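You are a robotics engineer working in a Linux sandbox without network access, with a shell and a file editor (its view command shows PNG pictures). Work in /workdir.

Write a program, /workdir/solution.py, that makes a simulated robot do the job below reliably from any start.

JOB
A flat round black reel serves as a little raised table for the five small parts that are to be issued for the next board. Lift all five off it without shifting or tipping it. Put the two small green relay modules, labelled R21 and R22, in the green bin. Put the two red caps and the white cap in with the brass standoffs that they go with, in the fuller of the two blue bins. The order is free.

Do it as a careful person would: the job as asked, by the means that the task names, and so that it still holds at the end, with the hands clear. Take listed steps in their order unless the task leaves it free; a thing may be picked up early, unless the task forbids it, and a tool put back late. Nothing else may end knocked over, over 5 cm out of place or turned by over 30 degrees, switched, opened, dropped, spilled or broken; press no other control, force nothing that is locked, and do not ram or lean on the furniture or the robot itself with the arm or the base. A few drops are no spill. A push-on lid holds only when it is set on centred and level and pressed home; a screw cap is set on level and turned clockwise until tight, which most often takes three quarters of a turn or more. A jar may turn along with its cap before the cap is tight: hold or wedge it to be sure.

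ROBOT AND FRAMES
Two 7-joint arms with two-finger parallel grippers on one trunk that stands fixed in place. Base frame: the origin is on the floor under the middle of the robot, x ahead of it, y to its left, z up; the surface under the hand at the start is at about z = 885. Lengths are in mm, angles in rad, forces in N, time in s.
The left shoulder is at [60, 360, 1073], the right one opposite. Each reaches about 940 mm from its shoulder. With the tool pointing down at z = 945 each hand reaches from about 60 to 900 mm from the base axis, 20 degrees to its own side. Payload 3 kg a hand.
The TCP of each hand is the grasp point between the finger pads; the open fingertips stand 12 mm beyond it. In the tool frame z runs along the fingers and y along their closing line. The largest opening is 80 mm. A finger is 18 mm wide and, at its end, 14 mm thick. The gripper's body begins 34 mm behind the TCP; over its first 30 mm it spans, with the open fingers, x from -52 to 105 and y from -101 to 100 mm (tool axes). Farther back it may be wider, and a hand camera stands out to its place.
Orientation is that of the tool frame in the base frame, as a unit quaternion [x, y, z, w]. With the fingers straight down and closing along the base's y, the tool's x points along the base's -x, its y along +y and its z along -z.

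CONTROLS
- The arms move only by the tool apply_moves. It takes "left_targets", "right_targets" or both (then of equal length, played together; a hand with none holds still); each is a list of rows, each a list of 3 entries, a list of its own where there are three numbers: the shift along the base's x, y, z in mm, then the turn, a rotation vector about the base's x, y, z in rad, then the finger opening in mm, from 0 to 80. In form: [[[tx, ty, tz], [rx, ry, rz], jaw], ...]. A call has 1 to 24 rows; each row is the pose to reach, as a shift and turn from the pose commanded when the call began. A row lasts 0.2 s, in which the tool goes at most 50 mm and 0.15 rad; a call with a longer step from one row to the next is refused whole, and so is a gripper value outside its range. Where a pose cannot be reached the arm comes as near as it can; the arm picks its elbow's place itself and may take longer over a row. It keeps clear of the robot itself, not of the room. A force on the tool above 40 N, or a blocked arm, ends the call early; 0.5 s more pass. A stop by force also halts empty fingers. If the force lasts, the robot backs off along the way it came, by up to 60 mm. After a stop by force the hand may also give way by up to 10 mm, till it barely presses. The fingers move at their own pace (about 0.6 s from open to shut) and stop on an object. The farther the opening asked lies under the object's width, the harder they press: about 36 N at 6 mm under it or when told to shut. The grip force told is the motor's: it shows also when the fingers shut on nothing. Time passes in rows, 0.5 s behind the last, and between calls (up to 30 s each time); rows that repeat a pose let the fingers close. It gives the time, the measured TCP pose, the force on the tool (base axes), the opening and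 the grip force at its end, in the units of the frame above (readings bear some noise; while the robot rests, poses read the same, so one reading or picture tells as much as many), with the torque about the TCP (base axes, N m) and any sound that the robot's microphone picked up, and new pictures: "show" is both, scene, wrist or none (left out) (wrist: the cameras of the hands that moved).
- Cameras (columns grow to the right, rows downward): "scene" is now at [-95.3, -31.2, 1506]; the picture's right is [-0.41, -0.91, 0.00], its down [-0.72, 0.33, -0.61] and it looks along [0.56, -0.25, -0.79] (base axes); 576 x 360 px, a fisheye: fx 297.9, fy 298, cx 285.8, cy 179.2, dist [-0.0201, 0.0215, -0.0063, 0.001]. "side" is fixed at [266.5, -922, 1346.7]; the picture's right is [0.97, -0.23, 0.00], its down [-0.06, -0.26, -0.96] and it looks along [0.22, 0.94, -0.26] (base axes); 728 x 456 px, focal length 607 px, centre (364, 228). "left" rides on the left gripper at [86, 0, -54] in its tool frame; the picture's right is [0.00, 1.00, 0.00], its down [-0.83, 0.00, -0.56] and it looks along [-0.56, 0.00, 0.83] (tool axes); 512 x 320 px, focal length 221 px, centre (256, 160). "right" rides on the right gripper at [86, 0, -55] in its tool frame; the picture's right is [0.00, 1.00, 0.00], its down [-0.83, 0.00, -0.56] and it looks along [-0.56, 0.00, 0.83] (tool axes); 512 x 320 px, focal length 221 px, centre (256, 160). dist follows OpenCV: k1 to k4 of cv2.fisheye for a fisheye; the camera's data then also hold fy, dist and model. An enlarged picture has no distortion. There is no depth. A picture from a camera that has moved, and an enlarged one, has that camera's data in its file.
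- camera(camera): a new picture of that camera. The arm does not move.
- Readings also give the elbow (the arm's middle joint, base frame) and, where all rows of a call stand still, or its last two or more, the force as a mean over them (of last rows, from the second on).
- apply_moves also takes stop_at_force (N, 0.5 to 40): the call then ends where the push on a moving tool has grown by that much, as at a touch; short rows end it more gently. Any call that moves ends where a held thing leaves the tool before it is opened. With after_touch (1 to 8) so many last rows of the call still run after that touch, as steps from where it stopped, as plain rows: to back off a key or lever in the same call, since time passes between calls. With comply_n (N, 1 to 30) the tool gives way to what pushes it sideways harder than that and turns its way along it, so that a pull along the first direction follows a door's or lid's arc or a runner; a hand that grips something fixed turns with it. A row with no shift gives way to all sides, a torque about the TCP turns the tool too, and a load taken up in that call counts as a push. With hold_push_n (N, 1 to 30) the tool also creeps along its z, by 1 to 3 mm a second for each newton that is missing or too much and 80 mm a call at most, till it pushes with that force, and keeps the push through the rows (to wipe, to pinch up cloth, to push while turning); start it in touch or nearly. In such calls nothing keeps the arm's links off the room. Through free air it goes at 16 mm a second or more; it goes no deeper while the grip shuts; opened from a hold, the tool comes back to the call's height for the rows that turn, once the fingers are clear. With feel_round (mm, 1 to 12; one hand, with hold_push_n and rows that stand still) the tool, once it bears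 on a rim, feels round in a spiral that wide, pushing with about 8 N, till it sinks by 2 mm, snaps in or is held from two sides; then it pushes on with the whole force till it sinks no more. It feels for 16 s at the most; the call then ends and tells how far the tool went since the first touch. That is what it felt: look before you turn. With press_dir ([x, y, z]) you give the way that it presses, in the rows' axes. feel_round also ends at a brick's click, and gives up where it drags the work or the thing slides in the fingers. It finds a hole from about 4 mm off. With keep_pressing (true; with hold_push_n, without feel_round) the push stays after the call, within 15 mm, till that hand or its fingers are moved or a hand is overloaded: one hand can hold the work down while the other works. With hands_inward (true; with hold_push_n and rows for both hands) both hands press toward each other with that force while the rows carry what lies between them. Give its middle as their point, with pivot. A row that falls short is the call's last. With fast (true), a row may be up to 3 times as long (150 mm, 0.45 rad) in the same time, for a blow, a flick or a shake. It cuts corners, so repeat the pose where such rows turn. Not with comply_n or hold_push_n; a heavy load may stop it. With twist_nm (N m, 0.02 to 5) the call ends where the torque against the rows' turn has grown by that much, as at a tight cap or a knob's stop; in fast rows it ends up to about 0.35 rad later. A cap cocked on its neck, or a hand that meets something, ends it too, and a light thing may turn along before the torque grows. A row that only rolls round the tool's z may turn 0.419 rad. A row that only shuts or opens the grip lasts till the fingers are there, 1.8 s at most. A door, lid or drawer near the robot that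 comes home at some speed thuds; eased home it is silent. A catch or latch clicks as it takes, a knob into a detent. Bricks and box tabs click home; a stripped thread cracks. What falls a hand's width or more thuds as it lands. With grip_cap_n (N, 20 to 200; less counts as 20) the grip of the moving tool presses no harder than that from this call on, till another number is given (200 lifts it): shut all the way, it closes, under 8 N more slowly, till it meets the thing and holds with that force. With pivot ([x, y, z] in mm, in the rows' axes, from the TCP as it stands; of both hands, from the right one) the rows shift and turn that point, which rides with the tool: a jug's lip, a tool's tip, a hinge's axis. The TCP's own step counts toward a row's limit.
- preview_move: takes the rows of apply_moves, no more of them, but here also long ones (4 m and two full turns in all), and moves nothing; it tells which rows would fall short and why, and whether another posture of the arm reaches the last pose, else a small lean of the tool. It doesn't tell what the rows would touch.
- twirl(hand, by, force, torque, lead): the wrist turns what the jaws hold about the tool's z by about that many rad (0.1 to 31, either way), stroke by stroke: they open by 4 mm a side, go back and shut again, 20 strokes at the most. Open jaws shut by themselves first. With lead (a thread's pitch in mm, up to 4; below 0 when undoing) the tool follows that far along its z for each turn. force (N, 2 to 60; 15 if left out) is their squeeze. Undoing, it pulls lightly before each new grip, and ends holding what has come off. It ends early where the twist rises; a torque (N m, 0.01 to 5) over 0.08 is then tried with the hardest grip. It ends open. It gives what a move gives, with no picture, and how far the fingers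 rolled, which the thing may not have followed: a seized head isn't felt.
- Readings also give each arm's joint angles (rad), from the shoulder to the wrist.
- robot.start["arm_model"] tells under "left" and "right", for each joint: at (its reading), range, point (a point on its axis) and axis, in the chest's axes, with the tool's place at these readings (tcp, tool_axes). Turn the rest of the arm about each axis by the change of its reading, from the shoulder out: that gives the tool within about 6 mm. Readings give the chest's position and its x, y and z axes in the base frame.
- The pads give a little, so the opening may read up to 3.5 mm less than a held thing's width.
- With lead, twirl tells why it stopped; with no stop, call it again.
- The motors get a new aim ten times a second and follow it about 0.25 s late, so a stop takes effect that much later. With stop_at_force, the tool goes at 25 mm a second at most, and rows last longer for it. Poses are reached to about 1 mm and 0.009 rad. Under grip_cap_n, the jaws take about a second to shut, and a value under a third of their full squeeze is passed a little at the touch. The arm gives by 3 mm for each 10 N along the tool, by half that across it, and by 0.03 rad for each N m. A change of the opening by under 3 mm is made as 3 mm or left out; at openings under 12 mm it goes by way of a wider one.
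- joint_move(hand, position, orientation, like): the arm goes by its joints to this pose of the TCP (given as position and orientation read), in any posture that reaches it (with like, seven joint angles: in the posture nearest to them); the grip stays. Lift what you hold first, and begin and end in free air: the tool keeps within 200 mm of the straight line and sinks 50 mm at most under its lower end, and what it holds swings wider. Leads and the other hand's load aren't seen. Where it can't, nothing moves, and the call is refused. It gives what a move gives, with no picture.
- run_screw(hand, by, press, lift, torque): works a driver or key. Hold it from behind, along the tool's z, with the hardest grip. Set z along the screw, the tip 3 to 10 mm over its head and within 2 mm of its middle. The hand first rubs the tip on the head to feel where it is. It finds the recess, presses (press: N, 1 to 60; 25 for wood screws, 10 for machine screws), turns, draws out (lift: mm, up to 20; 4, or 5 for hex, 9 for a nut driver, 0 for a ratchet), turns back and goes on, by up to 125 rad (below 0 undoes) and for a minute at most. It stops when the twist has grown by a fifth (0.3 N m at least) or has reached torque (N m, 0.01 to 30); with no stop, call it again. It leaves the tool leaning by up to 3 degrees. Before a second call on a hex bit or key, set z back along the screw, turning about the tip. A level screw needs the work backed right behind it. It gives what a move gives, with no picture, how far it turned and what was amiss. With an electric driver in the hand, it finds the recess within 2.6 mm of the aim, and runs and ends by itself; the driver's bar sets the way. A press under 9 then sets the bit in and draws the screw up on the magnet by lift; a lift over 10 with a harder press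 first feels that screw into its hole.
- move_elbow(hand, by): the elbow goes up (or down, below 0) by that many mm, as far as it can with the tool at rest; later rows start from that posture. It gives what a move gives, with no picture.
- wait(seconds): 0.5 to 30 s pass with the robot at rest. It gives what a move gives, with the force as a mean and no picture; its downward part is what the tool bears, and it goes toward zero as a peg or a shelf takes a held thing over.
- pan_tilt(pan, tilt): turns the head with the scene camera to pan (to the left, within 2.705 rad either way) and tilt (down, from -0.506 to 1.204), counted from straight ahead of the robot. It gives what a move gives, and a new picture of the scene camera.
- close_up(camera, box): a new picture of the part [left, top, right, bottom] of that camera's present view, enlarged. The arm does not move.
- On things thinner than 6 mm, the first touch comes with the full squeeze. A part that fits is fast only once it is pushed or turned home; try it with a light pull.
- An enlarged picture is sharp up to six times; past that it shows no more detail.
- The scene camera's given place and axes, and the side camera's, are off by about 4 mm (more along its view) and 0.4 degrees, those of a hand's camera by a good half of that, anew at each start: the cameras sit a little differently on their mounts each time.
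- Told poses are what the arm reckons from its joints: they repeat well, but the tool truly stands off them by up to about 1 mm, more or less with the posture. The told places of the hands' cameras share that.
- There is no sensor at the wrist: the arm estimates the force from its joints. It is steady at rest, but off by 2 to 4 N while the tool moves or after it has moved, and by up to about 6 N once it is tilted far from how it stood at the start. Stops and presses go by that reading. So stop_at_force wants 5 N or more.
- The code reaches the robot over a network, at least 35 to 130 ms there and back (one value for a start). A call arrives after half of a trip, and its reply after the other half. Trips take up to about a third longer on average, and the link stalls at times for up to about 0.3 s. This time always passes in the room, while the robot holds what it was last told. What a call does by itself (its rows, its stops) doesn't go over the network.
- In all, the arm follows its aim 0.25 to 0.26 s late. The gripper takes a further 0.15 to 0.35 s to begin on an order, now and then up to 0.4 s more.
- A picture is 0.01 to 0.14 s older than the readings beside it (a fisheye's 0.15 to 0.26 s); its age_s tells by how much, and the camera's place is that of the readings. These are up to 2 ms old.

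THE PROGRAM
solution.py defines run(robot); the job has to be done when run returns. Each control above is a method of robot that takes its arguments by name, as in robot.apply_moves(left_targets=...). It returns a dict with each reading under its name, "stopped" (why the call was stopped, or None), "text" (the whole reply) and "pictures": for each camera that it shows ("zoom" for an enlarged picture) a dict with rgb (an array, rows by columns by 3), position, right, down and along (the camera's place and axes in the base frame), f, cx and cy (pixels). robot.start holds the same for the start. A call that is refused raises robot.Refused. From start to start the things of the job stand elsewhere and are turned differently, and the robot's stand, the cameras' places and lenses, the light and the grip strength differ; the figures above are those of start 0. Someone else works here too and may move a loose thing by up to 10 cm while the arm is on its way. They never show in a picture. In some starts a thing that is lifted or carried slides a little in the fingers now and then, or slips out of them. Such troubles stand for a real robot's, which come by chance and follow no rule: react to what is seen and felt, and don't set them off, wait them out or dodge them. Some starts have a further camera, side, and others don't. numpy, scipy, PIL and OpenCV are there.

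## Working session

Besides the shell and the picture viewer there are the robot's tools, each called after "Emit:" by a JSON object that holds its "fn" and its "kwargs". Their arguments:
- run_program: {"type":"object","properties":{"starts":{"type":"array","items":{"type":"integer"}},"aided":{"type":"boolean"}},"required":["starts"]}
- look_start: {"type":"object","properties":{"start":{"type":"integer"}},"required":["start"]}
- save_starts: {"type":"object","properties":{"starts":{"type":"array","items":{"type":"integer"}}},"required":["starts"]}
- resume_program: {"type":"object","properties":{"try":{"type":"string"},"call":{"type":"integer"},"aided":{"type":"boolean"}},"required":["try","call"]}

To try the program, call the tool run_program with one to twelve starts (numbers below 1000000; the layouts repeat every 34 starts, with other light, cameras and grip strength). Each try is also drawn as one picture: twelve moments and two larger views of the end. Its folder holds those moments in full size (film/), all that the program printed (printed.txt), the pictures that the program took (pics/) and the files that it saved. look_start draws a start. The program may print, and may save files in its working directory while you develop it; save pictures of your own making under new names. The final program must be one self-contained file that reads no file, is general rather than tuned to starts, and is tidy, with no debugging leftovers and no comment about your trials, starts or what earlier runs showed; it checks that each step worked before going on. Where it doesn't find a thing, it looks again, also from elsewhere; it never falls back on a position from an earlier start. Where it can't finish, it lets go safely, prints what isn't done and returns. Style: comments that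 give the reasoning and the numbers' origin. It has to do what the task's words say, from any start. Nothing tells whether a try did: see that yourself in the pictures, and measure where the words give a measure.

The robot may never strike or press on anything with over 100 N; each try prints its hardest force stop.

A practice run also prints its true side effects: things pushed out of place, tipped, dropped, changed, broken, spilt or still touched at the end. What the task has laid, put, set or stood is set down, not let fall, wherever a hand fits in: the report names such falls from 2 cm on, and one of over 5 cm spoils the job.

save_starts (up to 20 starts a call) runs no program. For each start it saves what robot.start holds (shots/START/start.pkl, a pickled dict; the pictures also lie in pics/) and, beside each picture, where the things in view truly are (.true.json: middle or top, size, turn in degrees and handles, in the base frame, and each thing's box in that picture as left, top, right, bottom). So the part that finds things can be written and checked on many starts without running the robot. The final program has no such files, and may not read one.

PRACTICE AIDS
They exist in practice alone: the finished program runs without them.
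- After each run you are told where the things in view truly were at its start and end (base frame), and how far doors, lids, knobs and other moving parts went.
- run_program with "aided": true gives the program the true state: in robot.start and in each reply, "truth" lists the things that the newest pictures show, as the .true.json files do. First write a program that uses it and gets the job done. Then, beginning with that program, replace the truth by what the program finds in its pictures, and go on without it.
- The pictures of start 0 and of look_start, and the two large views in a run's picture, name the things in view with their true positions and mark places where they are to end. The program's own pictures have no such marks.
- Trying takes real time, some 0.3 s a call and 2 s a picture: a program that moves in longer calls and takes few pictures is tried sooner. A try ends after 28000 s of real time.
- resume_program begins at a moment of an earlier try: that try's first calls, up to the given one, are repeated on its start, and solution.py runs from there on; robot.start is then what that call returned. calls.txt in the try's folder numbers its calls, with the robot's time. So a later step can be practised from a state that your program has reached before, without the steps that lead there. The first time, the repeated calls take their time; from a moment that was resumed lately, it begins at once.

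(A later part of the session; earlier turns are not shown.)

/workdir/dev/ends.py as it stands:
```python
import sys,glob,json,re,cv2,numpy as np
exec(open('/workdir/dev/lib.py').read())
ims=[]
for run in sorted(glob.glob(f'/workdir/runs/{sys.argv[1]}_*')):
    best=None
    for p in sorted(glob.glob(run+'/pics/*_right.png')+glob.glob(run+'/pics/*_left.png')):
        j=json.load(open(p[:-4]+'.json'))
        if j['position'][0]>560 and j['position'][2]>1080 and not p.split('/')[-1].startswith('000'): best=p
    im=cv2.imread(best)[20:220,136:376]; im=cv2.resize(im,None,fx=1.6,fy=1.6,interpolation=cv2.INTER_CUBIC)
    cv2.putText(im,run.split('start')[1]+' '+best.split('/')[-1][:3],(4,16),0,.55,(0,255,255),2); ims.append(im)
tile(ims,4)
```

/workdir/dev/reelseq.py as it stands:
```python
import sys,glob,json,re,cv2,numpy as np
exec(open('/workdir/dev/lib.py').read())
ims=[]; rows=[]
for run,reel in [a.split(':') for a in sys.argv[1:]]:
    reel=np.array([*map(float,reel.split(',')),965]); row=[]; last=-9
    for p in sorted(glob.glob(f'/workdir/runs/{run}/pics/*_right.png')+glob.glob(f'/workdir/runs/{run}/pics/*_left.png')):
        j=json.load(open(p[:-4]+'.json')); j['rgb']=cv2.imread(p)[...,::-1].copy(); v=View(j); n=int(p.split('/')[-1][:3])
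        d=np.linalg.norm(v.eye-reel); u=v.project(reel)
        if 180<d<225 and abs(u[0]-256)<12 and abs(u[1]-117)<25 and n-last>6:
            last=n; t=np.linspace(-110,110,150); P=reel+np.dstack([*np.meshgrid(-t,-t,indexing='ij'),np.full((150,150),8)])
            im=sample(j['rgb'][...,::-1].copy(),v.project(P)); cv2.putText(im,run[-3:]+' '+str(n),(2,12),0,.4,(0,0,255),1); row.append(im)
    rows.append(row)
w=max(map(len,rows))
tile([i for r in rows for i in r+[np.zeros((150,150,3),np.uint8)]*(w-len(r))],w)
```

View /workdir/dev/t.png

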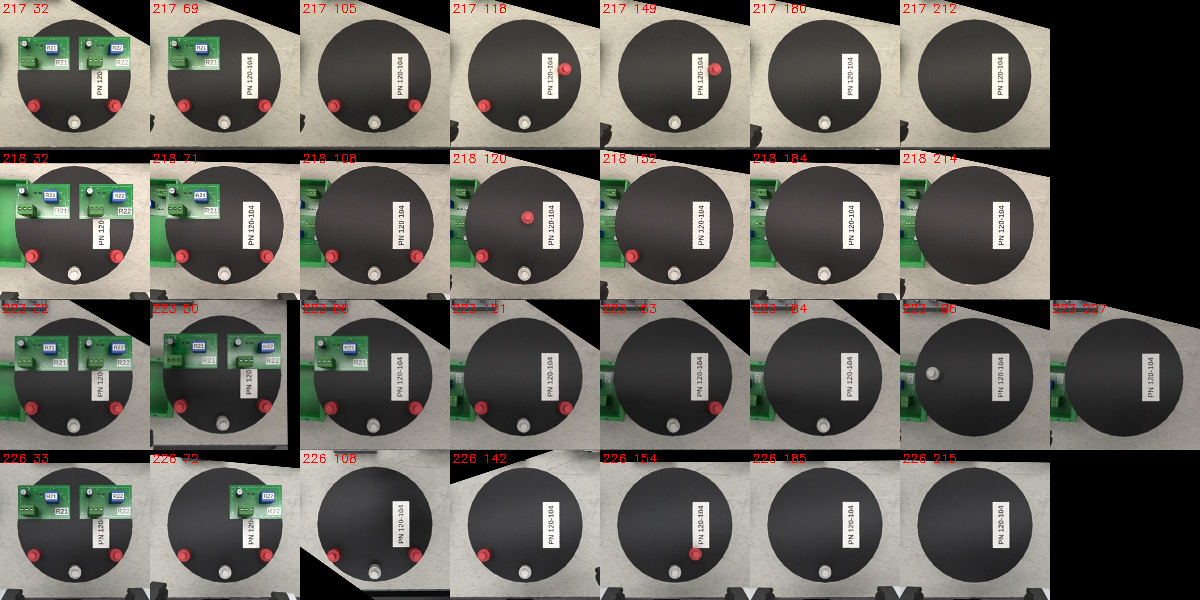

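View /workdir/runs/035_start223/film.png

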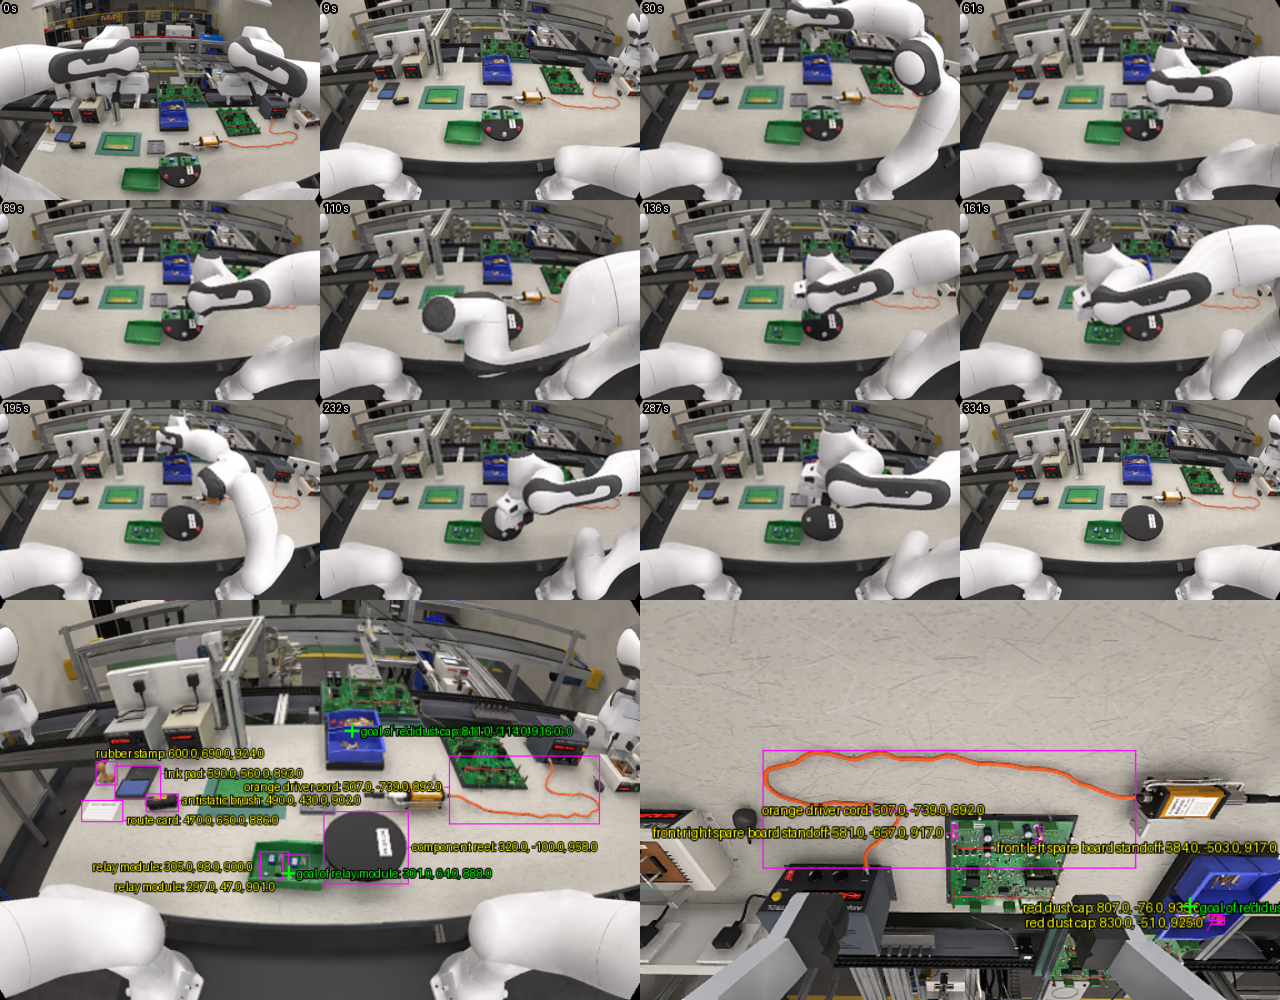

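Emit:
{"fn": "run_program", "kwargs": {"starts": [228,229,230,231,232,233,234,235,236,237,238,239]}}

```text
start 228: the program ran to its end; ended at 267 s after 176 calls; force stops 0; side effects: none; picture: runs/036_start228/film.png
truly, at the start (base frame, mm): relay module middle [455.0, -103.0, 977.0], turned -90.0 degrees; green pass bin top [469.0, 160.0, 888.0], turned 179.0 degrees; relay module middle [455.0, -197.0, 977.0], turned -90.0 degrees; red dust cap middle [375.0, -90.0, 974.0], turned -90.0 degrees; main standoff bin top [911.0, -164.0, 916.0], turned -90.0 degrees; white dust cap middle [350.0, -150.0, 974.0], turned -90.0 degrees; red dust cap middle [375.0, -210.0, 974.0], turned -90.0 degrees; component reel middle [420.0, -150.0, 958.0], turned -90.0 degrees; freshly soldered board middle [640.0, 150.0, 890.0], turned -90.0 degrees; amber standoff driver middle [623.0, -320.0, 913.0], turned -180.0 degrees; driver spindle middle [605.0, -205.0, 916.0], slid to -0.0 (shut 0.0, open 8.0); hexagon socket middle [605.0, -181.0, 916.0], turned to 0.0 degrees (shut 0.0, open 360.0); green pass bin middle [468.0, 160.0, 907.0], turned 179.0 degrees; bowl controller plug middle [936.0, 340.0, 1100.0], turned -90.0 degrees; flux cleaner pot middle [420.0, -150.0, 918.0], turned -90.0 degrees; feed rate dial middle [791.0, 342.0, 928.0], turned to -45.0 degrees (shut -45.0, open 45.0)
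truly, at the end (base frame, mm): relay module middle [504.0, 159.0, 900.0], turned -91.0 degrees; green pass bin top [469.0, 160.0, 888.0], turned 179.0 degrees; relay module middle [439.0, 160.0, 900.0], turned -91.0 degrees; red dust cap middle [911.0, -125.0, 931.0], turned -92.0 degrees; main standoff bin top [911.0, -164.0, 916.0], turned -90.0 degrees; white dust cap middle [887.0, -194.0, 940.0], turned -100.0 degrees; red dust cap middle [910.0, -162.0, 945.0], turned -86.0 degrees; component reel middle [420.0, -150.0, 958.0], turned -90.0 degrees; route card middle [570.0, 600.0, 886.0], turned -90.0 degrees
truly, parts that move: driver spindle slides from 0 (shut) to 8 (open) mm: -0 at the start, -0 to -0 on the way, -0 at the end; hexagon socket turns from 0 (shut) to 360 (open) degrees: 0 at the start, 0 to 0 on the way, 0 at the end; feed rate dial turns from -45 (shut) to 45 (open) degrees: -45 at the start, -45 to -45 on the way, -45 at the end
Done: all five parts were seen in their bins.

start 229: the program ran to its end; ended at 312 s after 195 calls; force stops 0; side effects: none; picture: runs/036_start229/film.png
truly, at the start (base frame, mm): relay module middle [405.0, -3.0, 977.0], turned -90.0 degrees; green pass bin top [339.0, 132.0, 888.0], turned 2.0 degrees; relay module middle [405.0, -97.0, 977.0], turned -90.0 degrees; red dust cap middle [325.0, 10.0, 974.0], turned -90.0 degrees; main standoff bin top [861.0, -64.0, 916.0], turned -90.0 degrees; white dust cap middle [300.0, -50.0, 974.0], turned -90.0 degrees; red dust cap middle [325.0, -110.0, 974.0], turned -90.0 degrees; component reel middle [370.0, -50.0, 958.0], turned -90.0 degrees; amber standoff driver middle [573.0, -220.0, 913.0], turned 180.0 degrees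; driver spindle middle [555.0, -106.0, 916.0], slid to -0.0 (shut 0.0, open 8.0); hexagon socket middle [555.0, -81.0, 916.0], turned to 0.0 degrees (shut 0.0, open 360.0); freshly soldered board middle [590.0, 250.0, 890.0], turned -90.0 degrees; bowl controller plug middle [886.0, 440.0, 1100.0], turned -90.0 degrees; flux cleaner pot middle [370.0, -50.0, 918.0], turned -90.0 degrees; steel screw middle [512.0, 41.0, 891.0], turned -5.0 degrees; brass standoff middle [735.0, -38.0, 924.0], turned 138.0 degrees
truly, at the end (base frame, mm): relay module middle [362.0, 135.0, 900.0], turned -88.0 degrees; green pass bin top [339.0, 132.0, 888.0], turned 2.0 degrees; relay module middle [298.0, 131.0, 900.0], turned -87.0 degrees; red dust cap middle [838.0, -71.0, 944.0], turned -98.0 degrees; main standoff bin top [861.0, -64.0, 916.0], turned -90.0 degrees; white dust cap middle [897.0, -77.0, 942.0], turned -78.0 degrees; red dust cap middle [857.0, -29.0, 933.0], turned -74.0 degrees; component reel middle [370.0, -50.0, 958.0], turned -90.0 degrees; route card middle [520.0, 700.0, 886.0], turned -90.0 degrees; orange driver cord middle [557.0, -689.0, 892.0]; antistatic brush middle [540.0, 480.0, 902.0], turned -80.0 degrees; front right spare board standoff middle [631.0, -608.0, 917.0], turned to 0.0 degrees (shut 0.0, open 1440.0)
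truly, parts that move: driver spindle slides from 0 (shut) to 8 (open) mm: -0 at the start, -0 to -0 on the way, -0 at the end; hexagon socket turns from 0 (shut) to 360 (open) degrees: 0 at the start, 0 to 0 on the way, 0 at the end; front left spare board standoff turns from 0 (shut) to 1440 (open) degrees: 0 at the start, 0 to 0 on the way, 0 at the end; front right spare board standoff turns from 0 (shut) to 1440 (open) degrees: 0 at the start, 0 to 0 on the way, 0 at the end; second row middle spare board standoff turns from 0 (shut) to 1440 (open) degrees: 1440 at the start, 1440 to 1440 on the way, 1440 at the end
Trying again: the module is not where it was.
Done: all five parts were seen in their bins.

start 230: the program ran to its end; ended at 485 s after 278 calls; force stops 0; side effects: none; picture: runs/036_start230/film.png
truly, at the start (base frame, mm): relay module middle [455.0, -53.0, 977.0], turned -90.0 degrees; green pass bin top [426.0, 284.0, 888.0], turned -56.0 degrees; relay module middle [455.0, -147.0, 977.0], turned -90.0 degrees; red dust cap middle [375.0, -40.0, 974.0], turned -90.0 degrees; main standoff bin top [911.0, -114.0, 916.0], turned -90.0 degrees; white dust cap middle [350.0, -100.0, 974.0], turned -90.0 degrees; red dust cap middle [375.0, -160.0, 974.0], turned -90.0 degrees; component reel middle [420.0, -100.0, 958.0], turned -90.0 degrees; freshly soldered board middle [640.0, 200.0, 890.0], turned -90.0 degrees; amber standoff driver middle [623.0, -270.0, 913.0], turned 180.0 degrees; driver spindle middle [605.0, -156.0, 916.0], slid to -0.0 (shut 0.0, open 8.0); hexagon socket middle [605.0, -131.0, 916.0], turned to 0.0 degrees (shut 0.0, open 360.0); bowl controller plug middle [936.0, 390.0, 1100.0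], turned -90.0 degrees; green pass bin middle [427.0, 283.0, 907.0], turned -56.0 degrees; flux cleaner pot middle [420.0, -100.0, 918.0], turned -90.0 degrees; feed rate dial middle [791.0, 392.0, 928.0], turned to -45.0 degrees (shut -45.0, open 45.0)
truly, at the end (base frame, mm): relay module middle [403.0, 316.0, 900.0], turned -146.0 degrees; green pass bin top [426.0, 284.0, 888.0], turned -56.0 degrees; relay module middle [442.0, 260.0, 900.0], turned 34.0 degrees; red dust cap middle [895.0, -147.0, 941.0], turned -78.0 degrees; white dust cap middle [946.0, -49.0, 925.0], turned -21.0 degrees; red dust cap middle [916.0, -51.0, 925.0], turned -10.0 degrees; component reel middle [420.0, -100.0, 958.0], turned -90.0 degrees; route card middle [570.0, 650.0, 886.0], turned -90.0 degrees
truly, parts that move: driver spindle slides from 0 (shut) to 8 (open) mm: -0 at the start, -0 to -0 on the way, -0 at the end; hexagon socket turns from 0 (shut) to 360 (open) degrees: 0 at the start, 0 to 0 on the way, 0 at the end; feed rate dial turns from -45 (shut) to 45 (open) degrees: -45 at the start, -45 to -45 on the way, -45 at the end; bowl feeder switch turns from -12 (shut) to 12 (open) degrees: -12 at the start, -12 to -12 on the way, -12 at the end
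Trying again: the module slipped out of the fingers.
Trying again: the module slipped out of the fingers.
Trying again: the module slipped out of the fingers.
Trying again: the module slipped out of the fingers.
Done: all five parts were seen in their bins.

start 231: the program ran to its end; ended at 290 s after 180 calls; force stops 0; side effects: none; picture: runs/036_start231/film.png
truly, at the start (base frame, mm): relay module middle [405.0, -53.0, 977.0], turned -90.0 degrees; green pass bin top [403.0, 233.0, 888.0], turned 124.0 degrees; relay module middle [405.0, -147.0, 977.0], turned -90.0 degrees; red dust cap middle [325.0, -40.0, 974.0], turned -90.0 degrees; main standoff bin top [861.0, -114.0, 916.0], turned -90.0 degrees; white dust cap middle [300.0, -100.0, 974.0], turned -90.0 degrees; red dust cap middle [325.0, -160.0, 974.0], turned -90.0 degrees; component reel middle [370.0, -100.0, 958.0], turned -90.0 degrees; amber standoff driver middle [573.0, -270.0, 913.0], turned -180.0 degrees; front left spare board standoff middle [634.0, -503.0, 917.0], turned to 0.0 degrees (shut 0.0, open 1440.0); freshly soldered board middle [590.0, 200.0, 890.0], turned -90.0 degrees; driver spindle middle [555.0, -155.0, 916.0], slid to -0.0 (shut 0.0, open 8.0); steel screw middle [599.0, -9.0, 891.0], turned -29.0 degrees; steel screw middle [578.0, -9.0, 891.0], turned -53.0 degrees; second row left spare board standoff middle [684.0, -498.0, 914.0], turned to 1440.0 degrees (shut 0.0, open 1440.0); hexagon socket middle [555.0, -131.0, 916.0], turned to 0.0 degrees (shut 0.0, open 360.0)
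truly, at the end (base frame, mm): relay module middle [389.0, 254.0, 900.0], turned -147.0 degrees; green pass bin top [403.0, 233.0, 888.0], turned 124.0 degrees; relay module middle [427.0, 200.0, 900.0], turned 33.0 degrees; red dust cap middle [872.0, -72.0, 931.0], turned -87.0 degrees; white dust cap middle [856.0, -81.0, 935.0], turned -80.0 degrees; red dust cap middle [898.0, -145.0, 941.0], turned -102.0 degrees; component reel middle [370.0, -100.0, 958.0], turned -90.0 degrees; route card middle [520.0, 650.0, 886.0], turned -90.0 degrees; orange driver cord middle [557.0, -739.0, 892.0]; front right spare board standoff middle [631.0, -657.0, 917.0], turned to 0.0 degrees (shut 0.0, open 1440.0)
truly, parts that move: front left spare board standoff turns from 0 (shut) to 1440 (open) degrees: 0 at the start, 0 to 0 on the way, 0 at the end; driver spindle slides from 0 (shut) to 8 (open) mm: -0 at the start, -0 to -0 on the way, -0 at the end; second row left spare board standoff turns from 0 (shut) to 1440 (open) degrees: 1440 at the start, 1440 to 1440 on the way, 1440 at the end; hexagon socket turns from 0 (shut) to 360 (open) degrees: 0 at the start, 0 to 0 on the way, 0 at the end; left edge near spare board standoff turns from 0 (shut) to 1440 (open) degrees: 1440 at the start, 1440 to 1440 on the way, 1440 at the end; third row left spare board standoff turns from 0 (shut) to 1440 (open) degrees: 1440 at the start, 1440 to 1440 on the way, 1440 at the end; second row middle spare board standoff turns from 0 (shut) to 1440 (open) degrees: 1440 at the start, 1440 to 1440 on the way, 1440 at the end; front right spare board standoff turns from 0 (shut) to 1440 (open) degrees: 0 at the start, 0 to 0 on the way, 0 at the end
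Done: all five parts were seen in their bins.

start 232: the program ran to its end; ended at 356 s after 226 calls; force stops 0; side effects: none; picture: runs/036_start232/film.png
truly, at the start (base frame, mm): relay module middle [405.0, -153.0, 977.0], turned -90.0 degrees; green pass bin top [312.0, 243.0, 888.0], turned 53.0 degrees; relay module middle [405.0, -247.0, 977.0], turned -90.0 degrees; red dust cap middle [325.0, -140.0, 974.0], turned -90.0 degrees; main standoff bin top [861.0, -214.0, 916.0], turned -90.0 degrees; white dust cap middle [300.0, -200.0, 974.0], turned -90.0 degrees; red dust cap middle [325.0, -260.0, 974.0], turned -90.0 degrees; component reel middle [370.0, -200.0, 958.0], turned -90.0 degrees; amber standoff driver middle [573.0, -370.0, 913.0], turned -180.0 degrees; flux cleaner pot middle [370.0, -200.0, 918.0], turned -90.0 degrees; driver spindle middle [555.0, -255.0, 916.0], slid to -0.0 (shut 0.0, open 8.0); hexagon socket middle [555.0, -231.0, 916.0], turned to 0.0 degrees (shut 0.0, open 360.0); freshly soldered board middle [590.0, 100.0, 890.0], turned -90.0 degrees; front left spare board standoff middle [634.0, -603.0, 917.0], turned to 0.0 degrees (shut 0.0, open 1440.0); grey screw dish middle [612.0, -130.0, 892.0], turned -90.0 degrees
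truly, at the end (base frame, mm): relay module middle [287.0, 210.0, 900.0], turned -37.0 degrees; green pass bin top [312.0, 243.0, 888.0], turned 53.0 degrees; relay module middle [324.0, 258.0, 900.0], turned -37.0 degrees; red dust cap middle [898.0, -238.0, 944.0], turned -95.0 degrees; white dust cap middle [842.0, -218.0, 947.0], turned -112.0 degrees; red dust cap middle [882.0, -176.0, 931.0], turned -94.0 degrees; component reel middle [370.0, -200.0, 958.0], turned -90.0 degrees; route card middle [520.0, 550.0, 886.0], turned -90.0 degrees; front left spare board standoff middle [634.0, -603.0, 917.0], turned to 0.0 degrees (shut 0.0, open 1440.0)
truly, parts that move: driver spindle slides from 0 (shut) to 8 (open) mm: -0 at the start, -0 to -0 on the way, -0 at the end; hexagon socket turns from 0 (shut) to 360 (open) degrees: 0 at the start, 0 to 0 on the way, 0 at the end; front left spare board standoff turns from 0 (shut) to 1440 (open) degrees: 0 at the start, 0 to 0 on the way, 0 at the end; feed rate dial turns from -45 (shut) to 45 (open) degrees: -45 at the start, -45 to -45 on the way, -45 at the end; bowl feeder switch turns from -12 (shut) to 12 (open) degrees: -12 at the start, -12 to -12 on the way, -12 at the end; front power board standoff turns from 0 (shut) to 1440 (open) degrees: 1440 at the start, 1440 to 1440 on the way, 1440 at the end; front left brass standoff turns from 0 (shut) to 1440 (open) degrees: 0 at the start, 0 to 0 on the way, 0 at the end
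Trying again: the module slipped out of the fingers.
Done: all five parts were seen in their bins.

start 233: the program ran to its end; ended at 298 s after 180 calls; force stops 0; side effects: none; picture: runs/036_start233/film.png
truly, at the start (base frame, mm): relay module middle [405.0, -3.0, 977.0], turned -90.0 degrees; green pass bin top [374.0, 126.0, 888.0], turned -128.0 degrees; relay module middle [405.0, -97.0, 977.0], turned -90.0 degrees; red dust cap middle [325.0, 10.0, 974.0], turned -90.0 degrees; main standoff bin top [861.0, -64.0, 916.0], turned -90.0 degrees; white dust cap middle [300.0, -50.0, 974.0], turned -90.0 degrees; red dust cap middle [325.0, -110.0, 974.0], turned -90.0 degrees; component reel middle [370.0, -50.0, 958.0], turned -90.0 degrees; amber standoff driver middle [573.0, -220.0, 913.0], turned 180.0 degrees; freshly soldered board middle [590.0, 250.0, 890.0], turned -90.0 degrees; driver spindle middle [555.0, -106.0, 916.0], slid to -0.0 (shut 0.0, open 8.0); hexagon socket middle [555.0, -81.0, 916.0], turned to 0.0 degrees (shut 0.0, open 360.0); steel screw middle [575.0, 41.0, 891.0], turned -53.0 degrees; steel screw middle [596.0, 41.0, 891.0], turned -29.0 degrees; steel screw middle [618.0, 40.0, 891.0], turned -5.0 degrees; green pass bin middle [373.0, 125.0, 907.0], turned -128.0 degrees
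truly, at the end (base frame, mm): relay module middle [389.0, 146.0, 900.0], turned 141.0 degrees; green pass bin top [374.0, 126.0, 888.0], turned -128.0 degrees; relay module middle [359.0, 109.0, 901.0], turned 141.0 degrees; red dust cap middle [835.0, -94.0, 938.0], turned -33.0 degrees; main standoff bin top [861.0, -64.0, 916.0], turned -90.0 degrees; white dust cap middle [868.0, -67.0, 944.0], turned -64.0 degrees; red dust cap middle [854.0, -24.0, 932.0], turned -87.0 degrees; component reel middle [370.0, -50.0, 958.0], turned -90.0 degrees; route card middle [520.0, 700.0, 886.0], turned -90.0 degrees; orange driver cord middle [557.0, -689.0, 892.0]; antistatic brush middle [540.0, 480.0, 902.0], turned -80.0 degrees; front right spare board standoff middle [631.0, -608.0, 917.0], turned to 0.0 degrees (shut 0.0, open 1440.0)
truly, parts that move: driver spindle slides from 0 (shut) to 8 (open) mm: -0 at the start, -0 to -0 on the way, -0 at the end; hexagon socket turns from 0 (shut) to 360 (open) degrees: 0 at the start, 0 to 0 on the way, 0 at the end; front right spare board standoff turns from 0 (shut) to 1440 (open) degrees: 0 at the start, 0 to 0 on the way, 0 at the end
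Done: all five parts were seen in their bins.

start 234: the program ran to its end; ended at 297 s after 178 calls; force stops 0; side effects: none; picture: runs/036_start234/film.png
truly, at the start (base frame, mm): relay module middle [405.0, -53.0, 977.0], turned -90.0 degrees; green pass bin top [398.0, 241.0, 888.0], turned -11.0 degrees; relay module middle [405.0, -147.0, 977.0], turned -90.0 degrees; red dust cap middle [325.0, -40.0, 974.0], turned -90.0 degrees; main standoff bin top [861.0, -114.0, 916.0], turned -90.0 degrees; white dust cap middle [300.0, -100.0, 974.0], turned -90.0 degrees; red dust cap middle [325.0, -160.0, 974.0], turned -90.0 degrees; component reel middle [370.0, -100.0, 958.0], turned -90.0 degrees; freshly soldered board middle [590.0, 200.0, 890.0], turned -90.0 degrees; amber standoff driver middle [573.0, -270.0, 913.0], turned -180.0 degrees; green pass bin middle [399.0, 241.0, 907.0], turned -11.0 degrees; steel screw middle [531.0, -9.0, 891.0], turned -5.0 degrees; steel screw middle [509.0, -9.0, 891.0], turned -29.0 degrees; front left spare board standoff middle [634.0, -503.0, 917.0], turned to 0.0 degrees (shut 0.0, open 1440.0); steel screw middle [488.0, -9.0, 891.0], turned -53.0 degrees; grey screw dish middle [511.0, -30.0, 892.0], turned -90.0 degrees
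truly, at the end (base frame, mm): relay module middle [364.0, 248.0, 900.0], turned 78.0 degrees; green pass bin top [398.0, 241.0, 888.0], turned -11.0 degrees; relay module middle [421.0, 235.0, 900.0], turned -101.0 degrees; red dust cap middle [855.0, -78.0, 932.0], turned -90.0 degrees; white dust cap middle [860.0, -139.0, 945.0], turned -94.0 degrees; red dust cap middle [896.0, -71.0, 925.0], turned 5.0 degrees; component reel middle [370.0, -100.0, 958.0], turned -90.0 degrees; route card middle [520.0, 650.0, 886.0], turned -90.0 degrees; orange driver cord middle [557.0, -739.0, 892.0]; front right spare board standoff middle [631.0, -657.0, 917.0], turned to 0.0 degrees (shut 0.0, open 1440.0)
truly, parts that move: front left spare board standoff turns from 0 (shut) to 1440 (open) degrees: 0 at the start, 0 to 0 on the way, 0 at the end; second row left spare board standoff turns from 0 (shut) to 1440 (open) degrees: 1440 at the start, 1440 to 1440 on the way, 1440 at the end; driver spindle slides from 0 (shut) to 8 (open) mm: -0 at the start, -0 to -0 on the way, -0 at the end; left edge near spare board standoff turns from 0 (shut) to 1440 (open) degrees: 1440 at the start, 1440 to 1440 on the way, 1440 at the end; hexagon socket turns from 0 (shut) to 360 (open) degrees: 0 at the start, 0 to 0 on the way, 0 at the end; third row left spare board standoff turns from 0 (shut) to 1440 (open) degrees: 1440 at the start, 1440 to 1440 on the way, 1440 at the end; left edge far spare board standoff turns from 0 (shut) to 1440 (open) degrees: 1440 at the start, 1440 to 1440 on the way, 1440 at the end; front right spare board standoff turns from 0 (shut) to 1440 (open) degrees: 0 at the start, 0 to 0 on the way, 0 at the end
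Done: all five parts were seen in their bins.

start 235: the program ran to its end; ended at 310 s after 188 calls; force stops 0; side effects: none; picture: runs/036_start235/film.png
truly, at the start (base frame, mm): relay module middle [405.0, -103.0, 977.0], turned -90.0 degrees; green pass bin top [389.0, 273.0, 888.0], turned -1.0 degrees; relay module middle [405.0, -197.0, 977.0], turned -90.0 degrees; red dust cap middle [325.0, -90.0, 974.0], turned -90.0 degrees; main standoff bin top [861.0, -164.0, 916.0], turned -90.0 degrees; white dust cap middle [300.0, -150.0, 974.0], turned -90.0 degrees; red dust cap middle [325.0, -210.0, 974.0], turned -90.0 degrees; component reel middle [370.0, -150.0, 958.0], turned -90.0 degrees; amber standoff driver middle [573.0, -320.0, 913.0], turned -180.0 degrees; driver spindle middle [555.0, -205.0, 916.0], slid to -0.0 (shut 0.0, open 8.0); hexagon socket middle [555.0, -181.0, 916.0], turned to 0.0 degrees (shut 0.0, open 360.0); bowl controller plug middle [886.0, 340.0, 1100.0], turned -90.0 degrees; freshly soldered board middle [590.0, 150.0, 890.0], turned -90.0 degrees; brass standoff middle [715.0, -185.0, 923.0], turned -152.0 degrees; feed rate dial middle [741.0, 342.0, 928.0], turned to -45.0 degrees (shut -45.0, open 45.0); brass standoff middle [719.0, -168.0, 925.0], turned 65.0 degrees
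truly, at the end (base frame, mm): relay module middle [409.0, 272.0, 900.0], turned -92.0 degrees; green pass bin top [389.0, 273.0, 888.0], turned -1.0 degrees; relay module middle [348.0, 273.0, 900.0], turned -91.0 degrees; red dust cap middle [858.0, -125.0, 931.0], turned -89.0 degrees; main standoff bin top [861.0, -164.0, 916.0], turned -90.0 degrees; white dust cap middle [879.0, -167.0, 943.0], turned -49.0 degrees; red dust cap middle [886.0, -106.0, 925.0], turned -8.0 degrees; component reel middle [370.0, -150.0, 958.0], turned -90.0 degrees; route card middle [520.0, 600.0, 886.0], turned -90.0 degrees; orange driver cord middle [557.0, -789.0, 892.0]; front right spare board standoff middle [631.0, -707.0, 917.0], turned to 0.0 degrees (shut 0.0, open 1440.0)
truly, parts that move: driver spindle slides from 0 (shut) to 8 (open) mm: -0 at the start, -0 to -0 on the way, -0 at the end; hexagon socket turns from 0 (shut) to 360 (open) degrees: 0 at the start, 0 to 0 on the way, 0 at the end; feed rate dial turns from -45 (shut) to 45 (open) degrees: -45 at the start, -45 to -45 on the way, -45 at the end; front left spare board standoff turns from 0 (shut) to 1440 (open) degrees: 0 at the start, 0 to 0 on the way, 0 at the end; front right spare board standoff turns from 0 (shut) to 1440 (open) degrees: 0 at the start, 0 to 0 on the way, 0 at the end; conveyor main switch turns from -45 (shut) to 45 (open) degrees: 45 at the start, 45 to 45 on the way, 45 at the end; green send button slides from 0 (shut) to 4 (open) mm: -0 at the start, -0 to -0 on the way, -0 at the end
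Trying again: the red cap is not where it was.
Done: all five parts were seen in their bins.

start 236: the program ran to its end; ended at 385 s after 234 calls; force stops 0; side effects: none; picture: runs/036_start236/film.png
truly, at the start (base frame, mm): relay module middle [455.0, -3.0, 977.0], turned -90.0 degrees; green pass bin top [436.0, 144.0, 888.0], turned 106.0 degrees; relay module middle [455.0, -97.0, 977.0], turned -90.0 degrees; red dust cap middle [375.0, 10.0, 974.0], turned -90.0 degrees; white dust cap middle [350.0, -50.0, 974.0], turned -90.0 degrees; red dust cap middle [375.0, -110.0, 974.0], turned -90.0 degrees; component reel middle [420.0, -50.0, 958.0], turned -90.0 degrees; amber standoff driver middle [623.0, -220.0, 913.0], turned 180.0 degrees; green pass bin middle [436.0, 145.0, 907.0], turned 106.0 degrees; driver spindle middle [605.0, -106.0, 916.0], slid to -0.0 (shut 0.0, open 8.0); hexagon socket middle [605.0, -81.0, 916.0], turned to 0.0 degrees (shut 0.0, open 360.0); freshly soldered board middle [640.0, 250.0, 890.0], turned -90.0 degrees; flux cleaner pot middle [420.0, -50.0, 918.0], turned -90.0 degrees; steel screw middle [554.0, 41.0, 891.0], turned -53.0 degrees; steel screw middle [575.0, 41.0, 891.0], turned -29.0 degrees; steel screw middle [597.0, 40.0, 891.0], turned -5.0 degrees
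truly, at the end (base frame, mm): relay module middle [451.0, 108.0, 900.0], turned -164.0 degrees; green pass bin top [436.0, 144.0, 888.0], turned 106.0 degrees; relay module middle [435.0, 158.0, 900.0], turned 16.0 degrees; red dust cap middle [903.0, -91.0, 945.0], turned -81.0 degrees; white dust cap middle [905.0, -49.0, 945.0], turned -90.0 degrees; red dust cap middle [882.0, 2.0, 925.0], turned 85.0 degrees; component reel middle [420.0, -50.0, 958.0], turned -90.0 degrees; route card middle [570.0, 700.0, 886.0], turned -90.0 degrees; orange driver cord middle [607.0, -689.0, 892.0]
truly, parts that move: driver spindle slides from 0 (shut) to 8 (open) mm: -0 at the start, -0 to -0 on the way, -0 at the end; hexagon socket turns from 0 (shut) to 360 (open) degrees: 0 at the start, 0 to 0 on the way, 0 at the end; front left spare board standoff turns from 0 (shut) to 1440 (open) degrees: 0 at the start, 0 to 0 on the way, 0 at the end
Trying again: the module slipped out of the fingers.
Trying again: the module slipped out of the fingers.
Trying again: the module slipped out of the fingers.
Done: all five parts were seen in their bins.

start 237: the program ran to its end; ended at 320 s after 195 calls; force stops 0; side effects: none; picture: runs/036_start237/film.png
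truly, at the start (base frame, mm): relay module middle [355.0, -53.0, 977.0], turned -90.0 degrees; green pass bin top [243.0, 248.0, 888.0], turned -11.0 degrees; relay module middle [355.0, -147.0, 977.0], turned -90.0 degrees; red dust cap middle [275.0, -40.0, 974.0], turned -90.0 degrees; main standoff bin top [811.0, -114.0, 916.0], turned -90.0 degrees; white dust cap middle [250.0, -100.0, 974.0], turned -90.0 degrees; red dust cap middle [275.0, -160.0, 974.0], turned -90.0 degrees; component reel middle [320.0, -100.0, 958.0], turned -90.0 degrees; amber standoff driver middle [523.0, -270.0, 913.0], turned 180.0 degrees; freshly soldered board middle [540.0, 200.0, 890.0], turned -90.0 degrees; brass standoff middle [685.0, -88.0, 924.0], turned 138.0 degrees; steel screw middle [472.0, -9.0, 891.0], turned -5.0 degrees; brass standoff middle [708.0, -84.0, 919.0], turned -113.0 degrees; front left spare board standoff middle [584.0, -503.0, 917.0], turned to 0.0 degrees (shut 0.0, open 1440.0); left edge near spare board standoff middle [676.0, -442.0, 914.0], turned to 1440.0 degrees (shut 0.0, open 1440.0); brass standoff middle [698.0, -105.0, 926.0], turned -78.0 degrees
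truly, at the end (base frame, mm): relay module middle [272.0, 245.0, 900.0], turned 79.0 degrees; green pass bin top [243.0, 248.0, 888.0], turned -11.0 degrees; relay module middle [216.0, 265.0, 901.0], turned -11.0 degrees; red dust cap middle [805.0, -75.0, 935.0], turned -82.0 degrees; main standoff bin top [811.0, -114.0, 916.0], turned -90.0 degrees; white dust cap middle [787.0, -145.0, 940.0], turned -92.0 degrees; red dust cap middle [834.0, -47.0, 925.0], turned 128.0 degrees; component reel middle [320.0, -100.0, 958.0], turned -90.0 degrees; route card middle [470.0, 650.0, 886.0], turned -90.0 degrees; orange driver cord middle [507.0, -739.0, 892.0]; front right spare board standoff middle [581.0, -658.0, 917.0], turned to 0.0 degrees (shut 0.0, open 1440.0); rubber stamp middle [600.0, 690.0, 924.0], turned -90.0 degrees; antistatic brush middle [490.0, 430.0, 902.0], turned -80.0 degrees; ink pad middle [590.0, 560.0, 893.0], turned -90.0 degrees; front left spare board standoff middle [584.0, -503.0, 917.0], turned to 0.0 degrees (shut 0.0, open 1440.0)
truly, parts that move: front left spare board standoff turns from 0 (shut) to 1440 (open) degrees: 0 at the start, 0 to 0 on the way, 0 at the end; left edge near spare board standoff turns from 0 (shut) to 1440 (open) degrees: 1440 at the start, 1440 to 1440 on the way, 1440 at the end; driver spindle slides from 0 (shut) to 8 (open) mm: -0 at the start, -0 to -0 on the way, -0 at the end; second row left spare board standoff turns from 0 (shut) to 1440 (open) degrees: 1440 at the start, 1440 to 1440 on the way, 1440 at the end; hexagon socket turns from 0 (shut) to 360 (open) degrees: 0 at the start, 0 to 0 on the way, 0 at the end; left edge far spare board standoff turns from 0 (shut) to 1440 (open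) degrees: 1440 at the start, 1440 to 1440 on the way, 1440 at the end; third row left spare board standoff turns from 0 (shut) to 1440 (open) degrees: 1440 at the start, 1440 to 1440 on the way, 1440 at the end; front right spare board standoff turns from 0 (shut) to 1440 (open) degrees: 0 at the start, 0 to 0 on the way, 0 at the end
Trying again: the white cap is not where it was.
Done: all five parts were seen in their bins.

start 238: the program ran to its end; ended at 285 s after 179 calls; force stops 0; side effects: none; picture: runs/036_start238/film.png
truly, at the start (base frame, mm): relay module middle [405.0, -53.0, 977.0], turned -90.0 degrees; green pass bin top [326.0, 60.0, 888.0], turned -95.0 degrees; relay module middle [405.0, -147.0, 977.0], turned -90.0 degrees; red dust cap middle [325.0, -40.0, 974.0], turned -90.0 degrees; white dust cap middle [300.0, -100.0, 974.0], turned -90.0 degrees; red dust cap middle [325.0, -160.0, 974.0], turned -90.0 degrees; component reel middle [370.0, -100.0, 958.0], turned -90.0 degrees; amber standoff driver middle [573.0, -270.0, 913.0], turned -180.0 degrees; green pass bin middle [326.0, 59.0, 907.0], turned -95.0 degrees; freshly soldered board middle [590.0, 200.0, 890.0], turned -90.0 degrees; driver spindle middle [555.0, -155.0, 916.0], slid to -0.0 (shut 0.0, open 8.0); hexagon socket middle [555.0, -131.0, 916.0], turned to 0.0 degrees (shut 0.0, open 360.0); steel screw middle [588.0, -45.0, 891.0], turned -41.0 degrees; flux cleaner pot middle [370.0, -100.0, 918.0], turned -90.0 degrees; grey screw dish middle [612.0, -30.0, 892.0], turned -90.0 degrees; steel screw middle [609.0, -45.0, 891.0], turned -17.0 degrees
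truly, at the end (base frame, mm): relay module middle [326.0, 42.0, 901.0], turned 86.0 degrees; green pass bin top [326.0, 60.0, 888.0], turned -95.0 degrees; relay module middle [328.0, 100.0, 900.0], turned 175.0 degrees; red dust cap middle [859.0, -82.0, 935.0], turned -93.0 degrees; white dust cap middle [862.0, -137.0, 946.0], turned -91.0 degrees; red dust cap middle [891.0, -53.0, 925.0], turned 131.0 degrees; component reel middle [370.0, -100.0, 958.0], turned -90.0 degrees; route card middle [520.0, 650.0, 886.0], turned -90.0 degrees; orange driver cord middle [557.0, -739.0, 892.0]
truly, parts that move: driver spindle slides from 0 (shut) to 8 (open) mm: -0 at the start, -0 to -0 on the way, -0 at the end; hexagon socket turns from 0 (shut) to 360 (open) degrees: 0 at the start, 0 to 0 on the way, 0 at the end; front left spare board standoff turns from 0 (shut) to 1440 (open) degrees: 0 at the start, 0 to 0 on the way, 0 at the end; left edge near spare board standoff turns from 0 (shut) to 1440 (open) degrees: 1440 at the start, 1440 to 1440 on the way, 1440 at the end; second row left spare board standoff turns from 0 (shut) to 1440 (open) degrees: 1440 at the start, 1440 to 1440 on the way, 1440 at the end; front right spare board standoff turns from 0 (shut) to 1440 (open) degrees: 0 at the start, 0 to 0 on the way, 0 at the end
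Done: all five parts were seen in their bins.

start 239: the program ran to its end; ended at 298 s after 190 calls; force stops 0; side effects: none; picture: runs/036_start239/film.png
truly, at the start (base frame, mm): relay module middle [405.0, -103.0, 977.0], turned -90.0 degrees; green pass bin top [425.0, 55.0, 888.0], turned 71.0 degrees; relay module middle [405.0, -197.0, 977.0], turned -90.0 degrees; red dust cap middle [325.0, -90.0, 974.0], turned -90.0 degrees; main standoff bin top [861.0, -164.0, 916.0], turned -90.0 degrees; white dust cap middle [300.0, -150.0, 974.0], turned -90.0 degrees; red dust cap middle [325.0, -210.0, 974.0], turned -90.0 degrees; component reel middle [370.0, -150.0, 958.0], turned -90.0 degrees; freshly soldered board middle [590.0, 150.0, 890.0], turned -90.0 degrees; steel screw middle [635.0, -59.0, 891.0], turned -29.0 degrees; steel screw middle [657.0, -59.0, 891.0], turned -5.0 degrees; steel screw middle [614.0, -59.0, 891.0], turned -53.0 degrees; grey screw dish middle [637.0, -80.0, 892.0], turned -90.0 degrees; amber standoff driver middle [573.0, -320.0, 913.0], turned -180.0 degrees; steel screw middle [634.0, -95.0, 891.0], turned -17.0 degrees; steel screw middle [656.0, -96.0, 891.0], turned 7.0 degrees
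truly, at the end (base frame, mm): relay module middle [408.0, 16.0, 900.0], turned -19.0 degrees; green pass bin top [425.0, 55.0, 888.0], turned 71.0 degrees; relay module middle [430.0, 72.0, 900.0], turned 161.0 degrees; red dust cap middle [884.0, -121.0, 931.0], turned -100.0 degrees; white dust cap middle [898.0, -184.0, 944.0], turned -89.0 degrees; red dust cap middle [860.0, -124.0, 931.0], turned -83.0 degrees; component reel middle [370.0, -150.0, 958.0], turned -90.0 degrees; route card middle [520.0, 600.0, 886.0], turned -90.0 degrees; orange driver cord middle [557.0, -789.0, 892.0]; front right spare board standoff middle [631.0, -707.0, 917.0], turned to 0.0 degrees (shut 0.0, open 1440.0)
truly, parts that move: driver spindle slides from 0 (shut) to 8 (open) mm: -0 at the start, -0 to -0 on the way, -0 at the end; hexagon socket turns from 0 (shut) to 360 (open) degrees: 0 at the start, 0 to 0 on the way, 0 at the end; front left spare board standoff turns from 0 (shut) to 1440 (open) degrees: 0 at the start, 0 to 0 on the way, 0 at the end; left edge near spare board standoff turns from 0 (shut) to 1440 (open) degrees: 1440 at the start, 1440 to 1440 on the way, 1440 at the end; front right spare board standoff turns from 0 (shut) to 1440 (open) degrees: 0 at the start, 0 to 0 on the way, 0 at the end; feed rate dial turns from -45 (shut) to 45 (open) degrees: -45 at the start, -45 to -45 on the way, -45 at the end; front power board standoff turns from 0 (shut) to 1440 (open) degrees: 1440 at the start, 1440 to 1440 on the way, 1440 at the end; second power board standoff turns from 0 (shut) to 1440 (open) degrees: 1440 at the start, 1440 to 1440 on the way, 1440 at the end
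Trying again: the red cap is not where it was.
Done: all five parts were seen in their bins.
```

```bash
cd /workdir && python3 dev/reelseq.py 036_start230:420,-100 036_start236:420,-50 036_start232:370,-200 && cp dev/t.png dev/t2.png && python3 dev/ends.py 036 && sed -n 28,150p runs/036_start230/calls.txt | awk '{printf "%s:%s:%s ", $1,$2,substr($4,1,5)}'; cat src/z_dbg.py
```

```text
28:44.0:apply 29:44.1:camer 30:56.7:move_ 31:56.9:previ 32:61.7:apply 33:63.7:apply 34:63.8:camer 35:66.1:apply 36:66.3:camer 37:67.8:apply 38:69.3:apply 39:70.2:move_ 40:70.7:previ 41:72.1:apply 42:73.0:move_ 43:73.2:previ 44:76.2:apply 45:76.3:camer 46:78.4:apply 47:78.5:camer 48:90.7:move_ 49:90.8:previ 50:93.2:apply 51:95.3:apply 52:95.4:camer 53:97.7:apply 54:97.9:camer 55:99.6:apply 56:101.1:apply 57:102.0:move_ 58:102.5:previ 59:106.3:apply 60:107.3:move_ 61:107.4:previ 62:110.6:apply 63:110.7:camer 64:112.8:apply 65:112.9:camer 66:117.9:move_ 67:118.0:previ 68:120.8:apply 69:120.9:camer 70:124.4:apply 71:124.5:camer 72:126.0:move_ 73:126.1:previ 74:131.1:apply 75:132.3:apply 76:132.4:camer 77:135.9:apply 78:136.0:camer 79:155.8:move_ 80:155.9:previ 81:160.9:apply 82:163.3:apply 83:163.5:camer 84:165.6:apply 85:165.7:camer 86:167.0:move_ 87:167.2:previ 88:171.8:apply 89:172.0:camer 90:174.1:apply 91:174.2:camer 92:175.6:move_ 93:175.7:previ 94:180.7:apply 95:180.8:camer 96:183.1:apply 97:183.2:camer 98:198.4:move_ 99:198.5:previ 100:201.5:apply 101:203.5:apply 102:203.7:camer 103:206.0:apply 104:206.3:camer 105:207.9:apply 106:209.3:apply 107:210.2:move_ 108:210.8:previ 109:214.6:apply 110:214.7:camer 111:215.8:apply 112:220.1:apply 113:221.3:apply 114:222.5:apply 115:223.8:apply 116:224.9:move_ 117:225.0:previ 118:227.4:apply 119:227.6:camer 120:229.7:apply 121:229.8:camer 122:231.3:move_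 123:231.5:previ 124:235.3:apply 125:235.4:camer 126:237.5:apply 127:237.6:camer 128:248.2:move_ 129:248.3:previ 130:252.2:apply 131:254.2:apply 132:254.3:camer 133:256.6:apply 134:256.8:camer 135:258.3:apply 136:259.8:apply 137:260.7:move_ 138:261.2:previ 139:262.8:apply 140:263.7:move_ 141:263.9:previ 142:266.7:apply 143:266.8:camer 144:268.9:apply 145:269.0:camer 146:281.5:move_ 147:281.6:previ 148:284.0:apply 149:286.1:apply 150:286.2:camer 

# ======== development shim (not part of the final program) ========
import pickle as _pk, time as _tm, sys as _sys
_NAMES={'relay module':'mod','red dust cap':'red','white dust cap':'wht','green pass bin':'gbin','main standoff bin':'bbin','spare standoff bin':'sbin','component reel':'reel','flux cleaner pot':'pot'}
class _Spy:
    def __init__(s,robot):
        s._r=robot; s.start=robot.start; s.Refused=robot.Refused; s._n=0; s._seen={}; s.truth=robot.start.get('truth',[])
        s._f=open('replies.pkl','wb'); _pk.dump(('start',{},dict(robot.start)),s._f)
    def __getattr__(s,name):
        def call(**kw):
            s._n+=1
            if name=='apply_moves' and _DROP[0] is not None:
                key='left_targets' if 'left_targets' in kw else 'right_targets'; rows=kw[key]
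                if _DROP[0]<len(rows):
                    k=_DROP[0]; _DROP[0]=None; _say('DROP at row',k,'of',len(rows))
                    kw={**kw,key:rows[:k]+[[a,b,45.0] for a,b,_ in (rows+rows[-1:]*3)[k:k+3]][:24-k]}
                    kw.pop('stop_at_force',None)
                    s._r.apply_moves(**kw)
                    kw={key:[[[0,0,0],[0,0,0],0.0]]*3}
                    r=dict(s._r.apply_moves(**kw)); r['stopped']='the held thing left the tool (induced)'
                    _pk.dump((name,kw,r),s._f); return r
                _DROP[0]-=len(rows)
            try: r=getattr(s._r,name)(**kw)
            except s.Refused as e:
                _say('REFUSED',name,str(e)[:200]); _pk.dump((name,kw,None),s._f); raise
            _pk.dump((name,kw,dict(r)),s._f); s._f.flush()
            s.truth=r.get('truth',s.truth)
            cur={(_NAMES[t['name']],*map(int,t['centre']),int(t['yaw']),int(t['tilt'])) for t in s.truth if t['name'] in _NAMES and 'centre' in t}
            new=sorted(c for c in cur if c not in s._seen); s._seen.update({c:1 for c in cur})
            if name in('apply_moves','joint_move'):
                h=kw.get('hand') or ('left' if 'left_targets' in kw else 'right')
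                _say(f"#{s._n} {r['clock']:.0f}s {h[0]} {np.round(r[h+'_position']).astype(int).tolist()} w={r[h+'_grip_width']}",*(['JOINT',r[h+'_joint angles']] if name=='joint_move' else []),(r['stopped'] or '')[:110],*new)
            elif name=='move_elbow': _say(f'#{s._n} elbow',r[kw['hand']+'_position'],r[kw['hand']+'_joint angles'])
            elif name=='preview_move':
                if 'fall short' in r['text']: _say(f'#{s._n} preview',r['text'][:260].replace('\n',' '))
            else: _say(f'#{s._n}',name,*new)
            return r
        return call
_LOG=None; _DROP=[None]
def _say(*a):
    print(*a,file=_LOG,flush=True)
def _fmt(x):
    if isinstance(x,Thing): return f'<{x.kind} {np.round(carry(x.pose,[0,0,{'module':11.85,'red cap':9,'white cap':9}.get(x.kind,0)]),1).tolist()} y{np.degrees(heading(x.pose)):.0f} t{np.degrees(np.arccos(np.clip(x.pose[2,2],-1,1))):.0f} s{x.support:.2f}>'
    if isinstance(x,Grip): return f'<grip w{x.width} {np.round(x.pose[:3,3],1).tolist()} c{x.cost:.1f} y{np.degrees(heading(x.pose@frame([0,0,0],DOWN))):.0f}>'
    if isinstance(x,(list,tuple)): return '['+' '.join(map(_fmt,x))+']'
    if isinstance(x,np.ndarray): return str(np.round(x[:3,3] if x.shape==(4,4) else x).tolist())
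    if isinstance(x,(View,Arm,Job)): return getattr(x,'side','.')
    return f'{x:.2f}' if isinstance(x,float) else str(x)
def _trace(owner,name,only=None):
    f=owner[name] if isinstance(owner,dict) else getattr(owner,name)
    def g(*a,**k):
        caller=_sys._getframe(1).f_code.co_name; t=_tm.time()
        r=f(*a,**k)
        if name=='spots': r=list(r)
        if only is None or caller in only: _say('   ',name,_fmt([x for x in a if isinstance(x,str)]),'->',_fmt(r[:2] if name=='spots' else r),f'({_tm.time()-t:.1f}s)' if _tm.time()-t>3 and name=='plan' else '')
        return r
    if isinstance(owner,dict): owner[name]=g
    else: setattr(owner,name,g)
_trace(globals(),'fit',('pick','set_down','overview'))
for _n in ('find_fixtures','find_parts'): _trace(globals(),_n)
_trace(Job,'strays_near'); _trace(Job,'shove')
_trace(Job,'plan'); _trace(Job,'spots',('set_down',))
_run=run; _print=print
def print(*a,**k):
    if 'file' not in k: _print('!!!',*a,file=_LOG,flush=True)
    _print(*a,**k)
def run(robot):
    global _LOG
    _LOG=open('log.txt','w'); _run(_Spy(robot))
```

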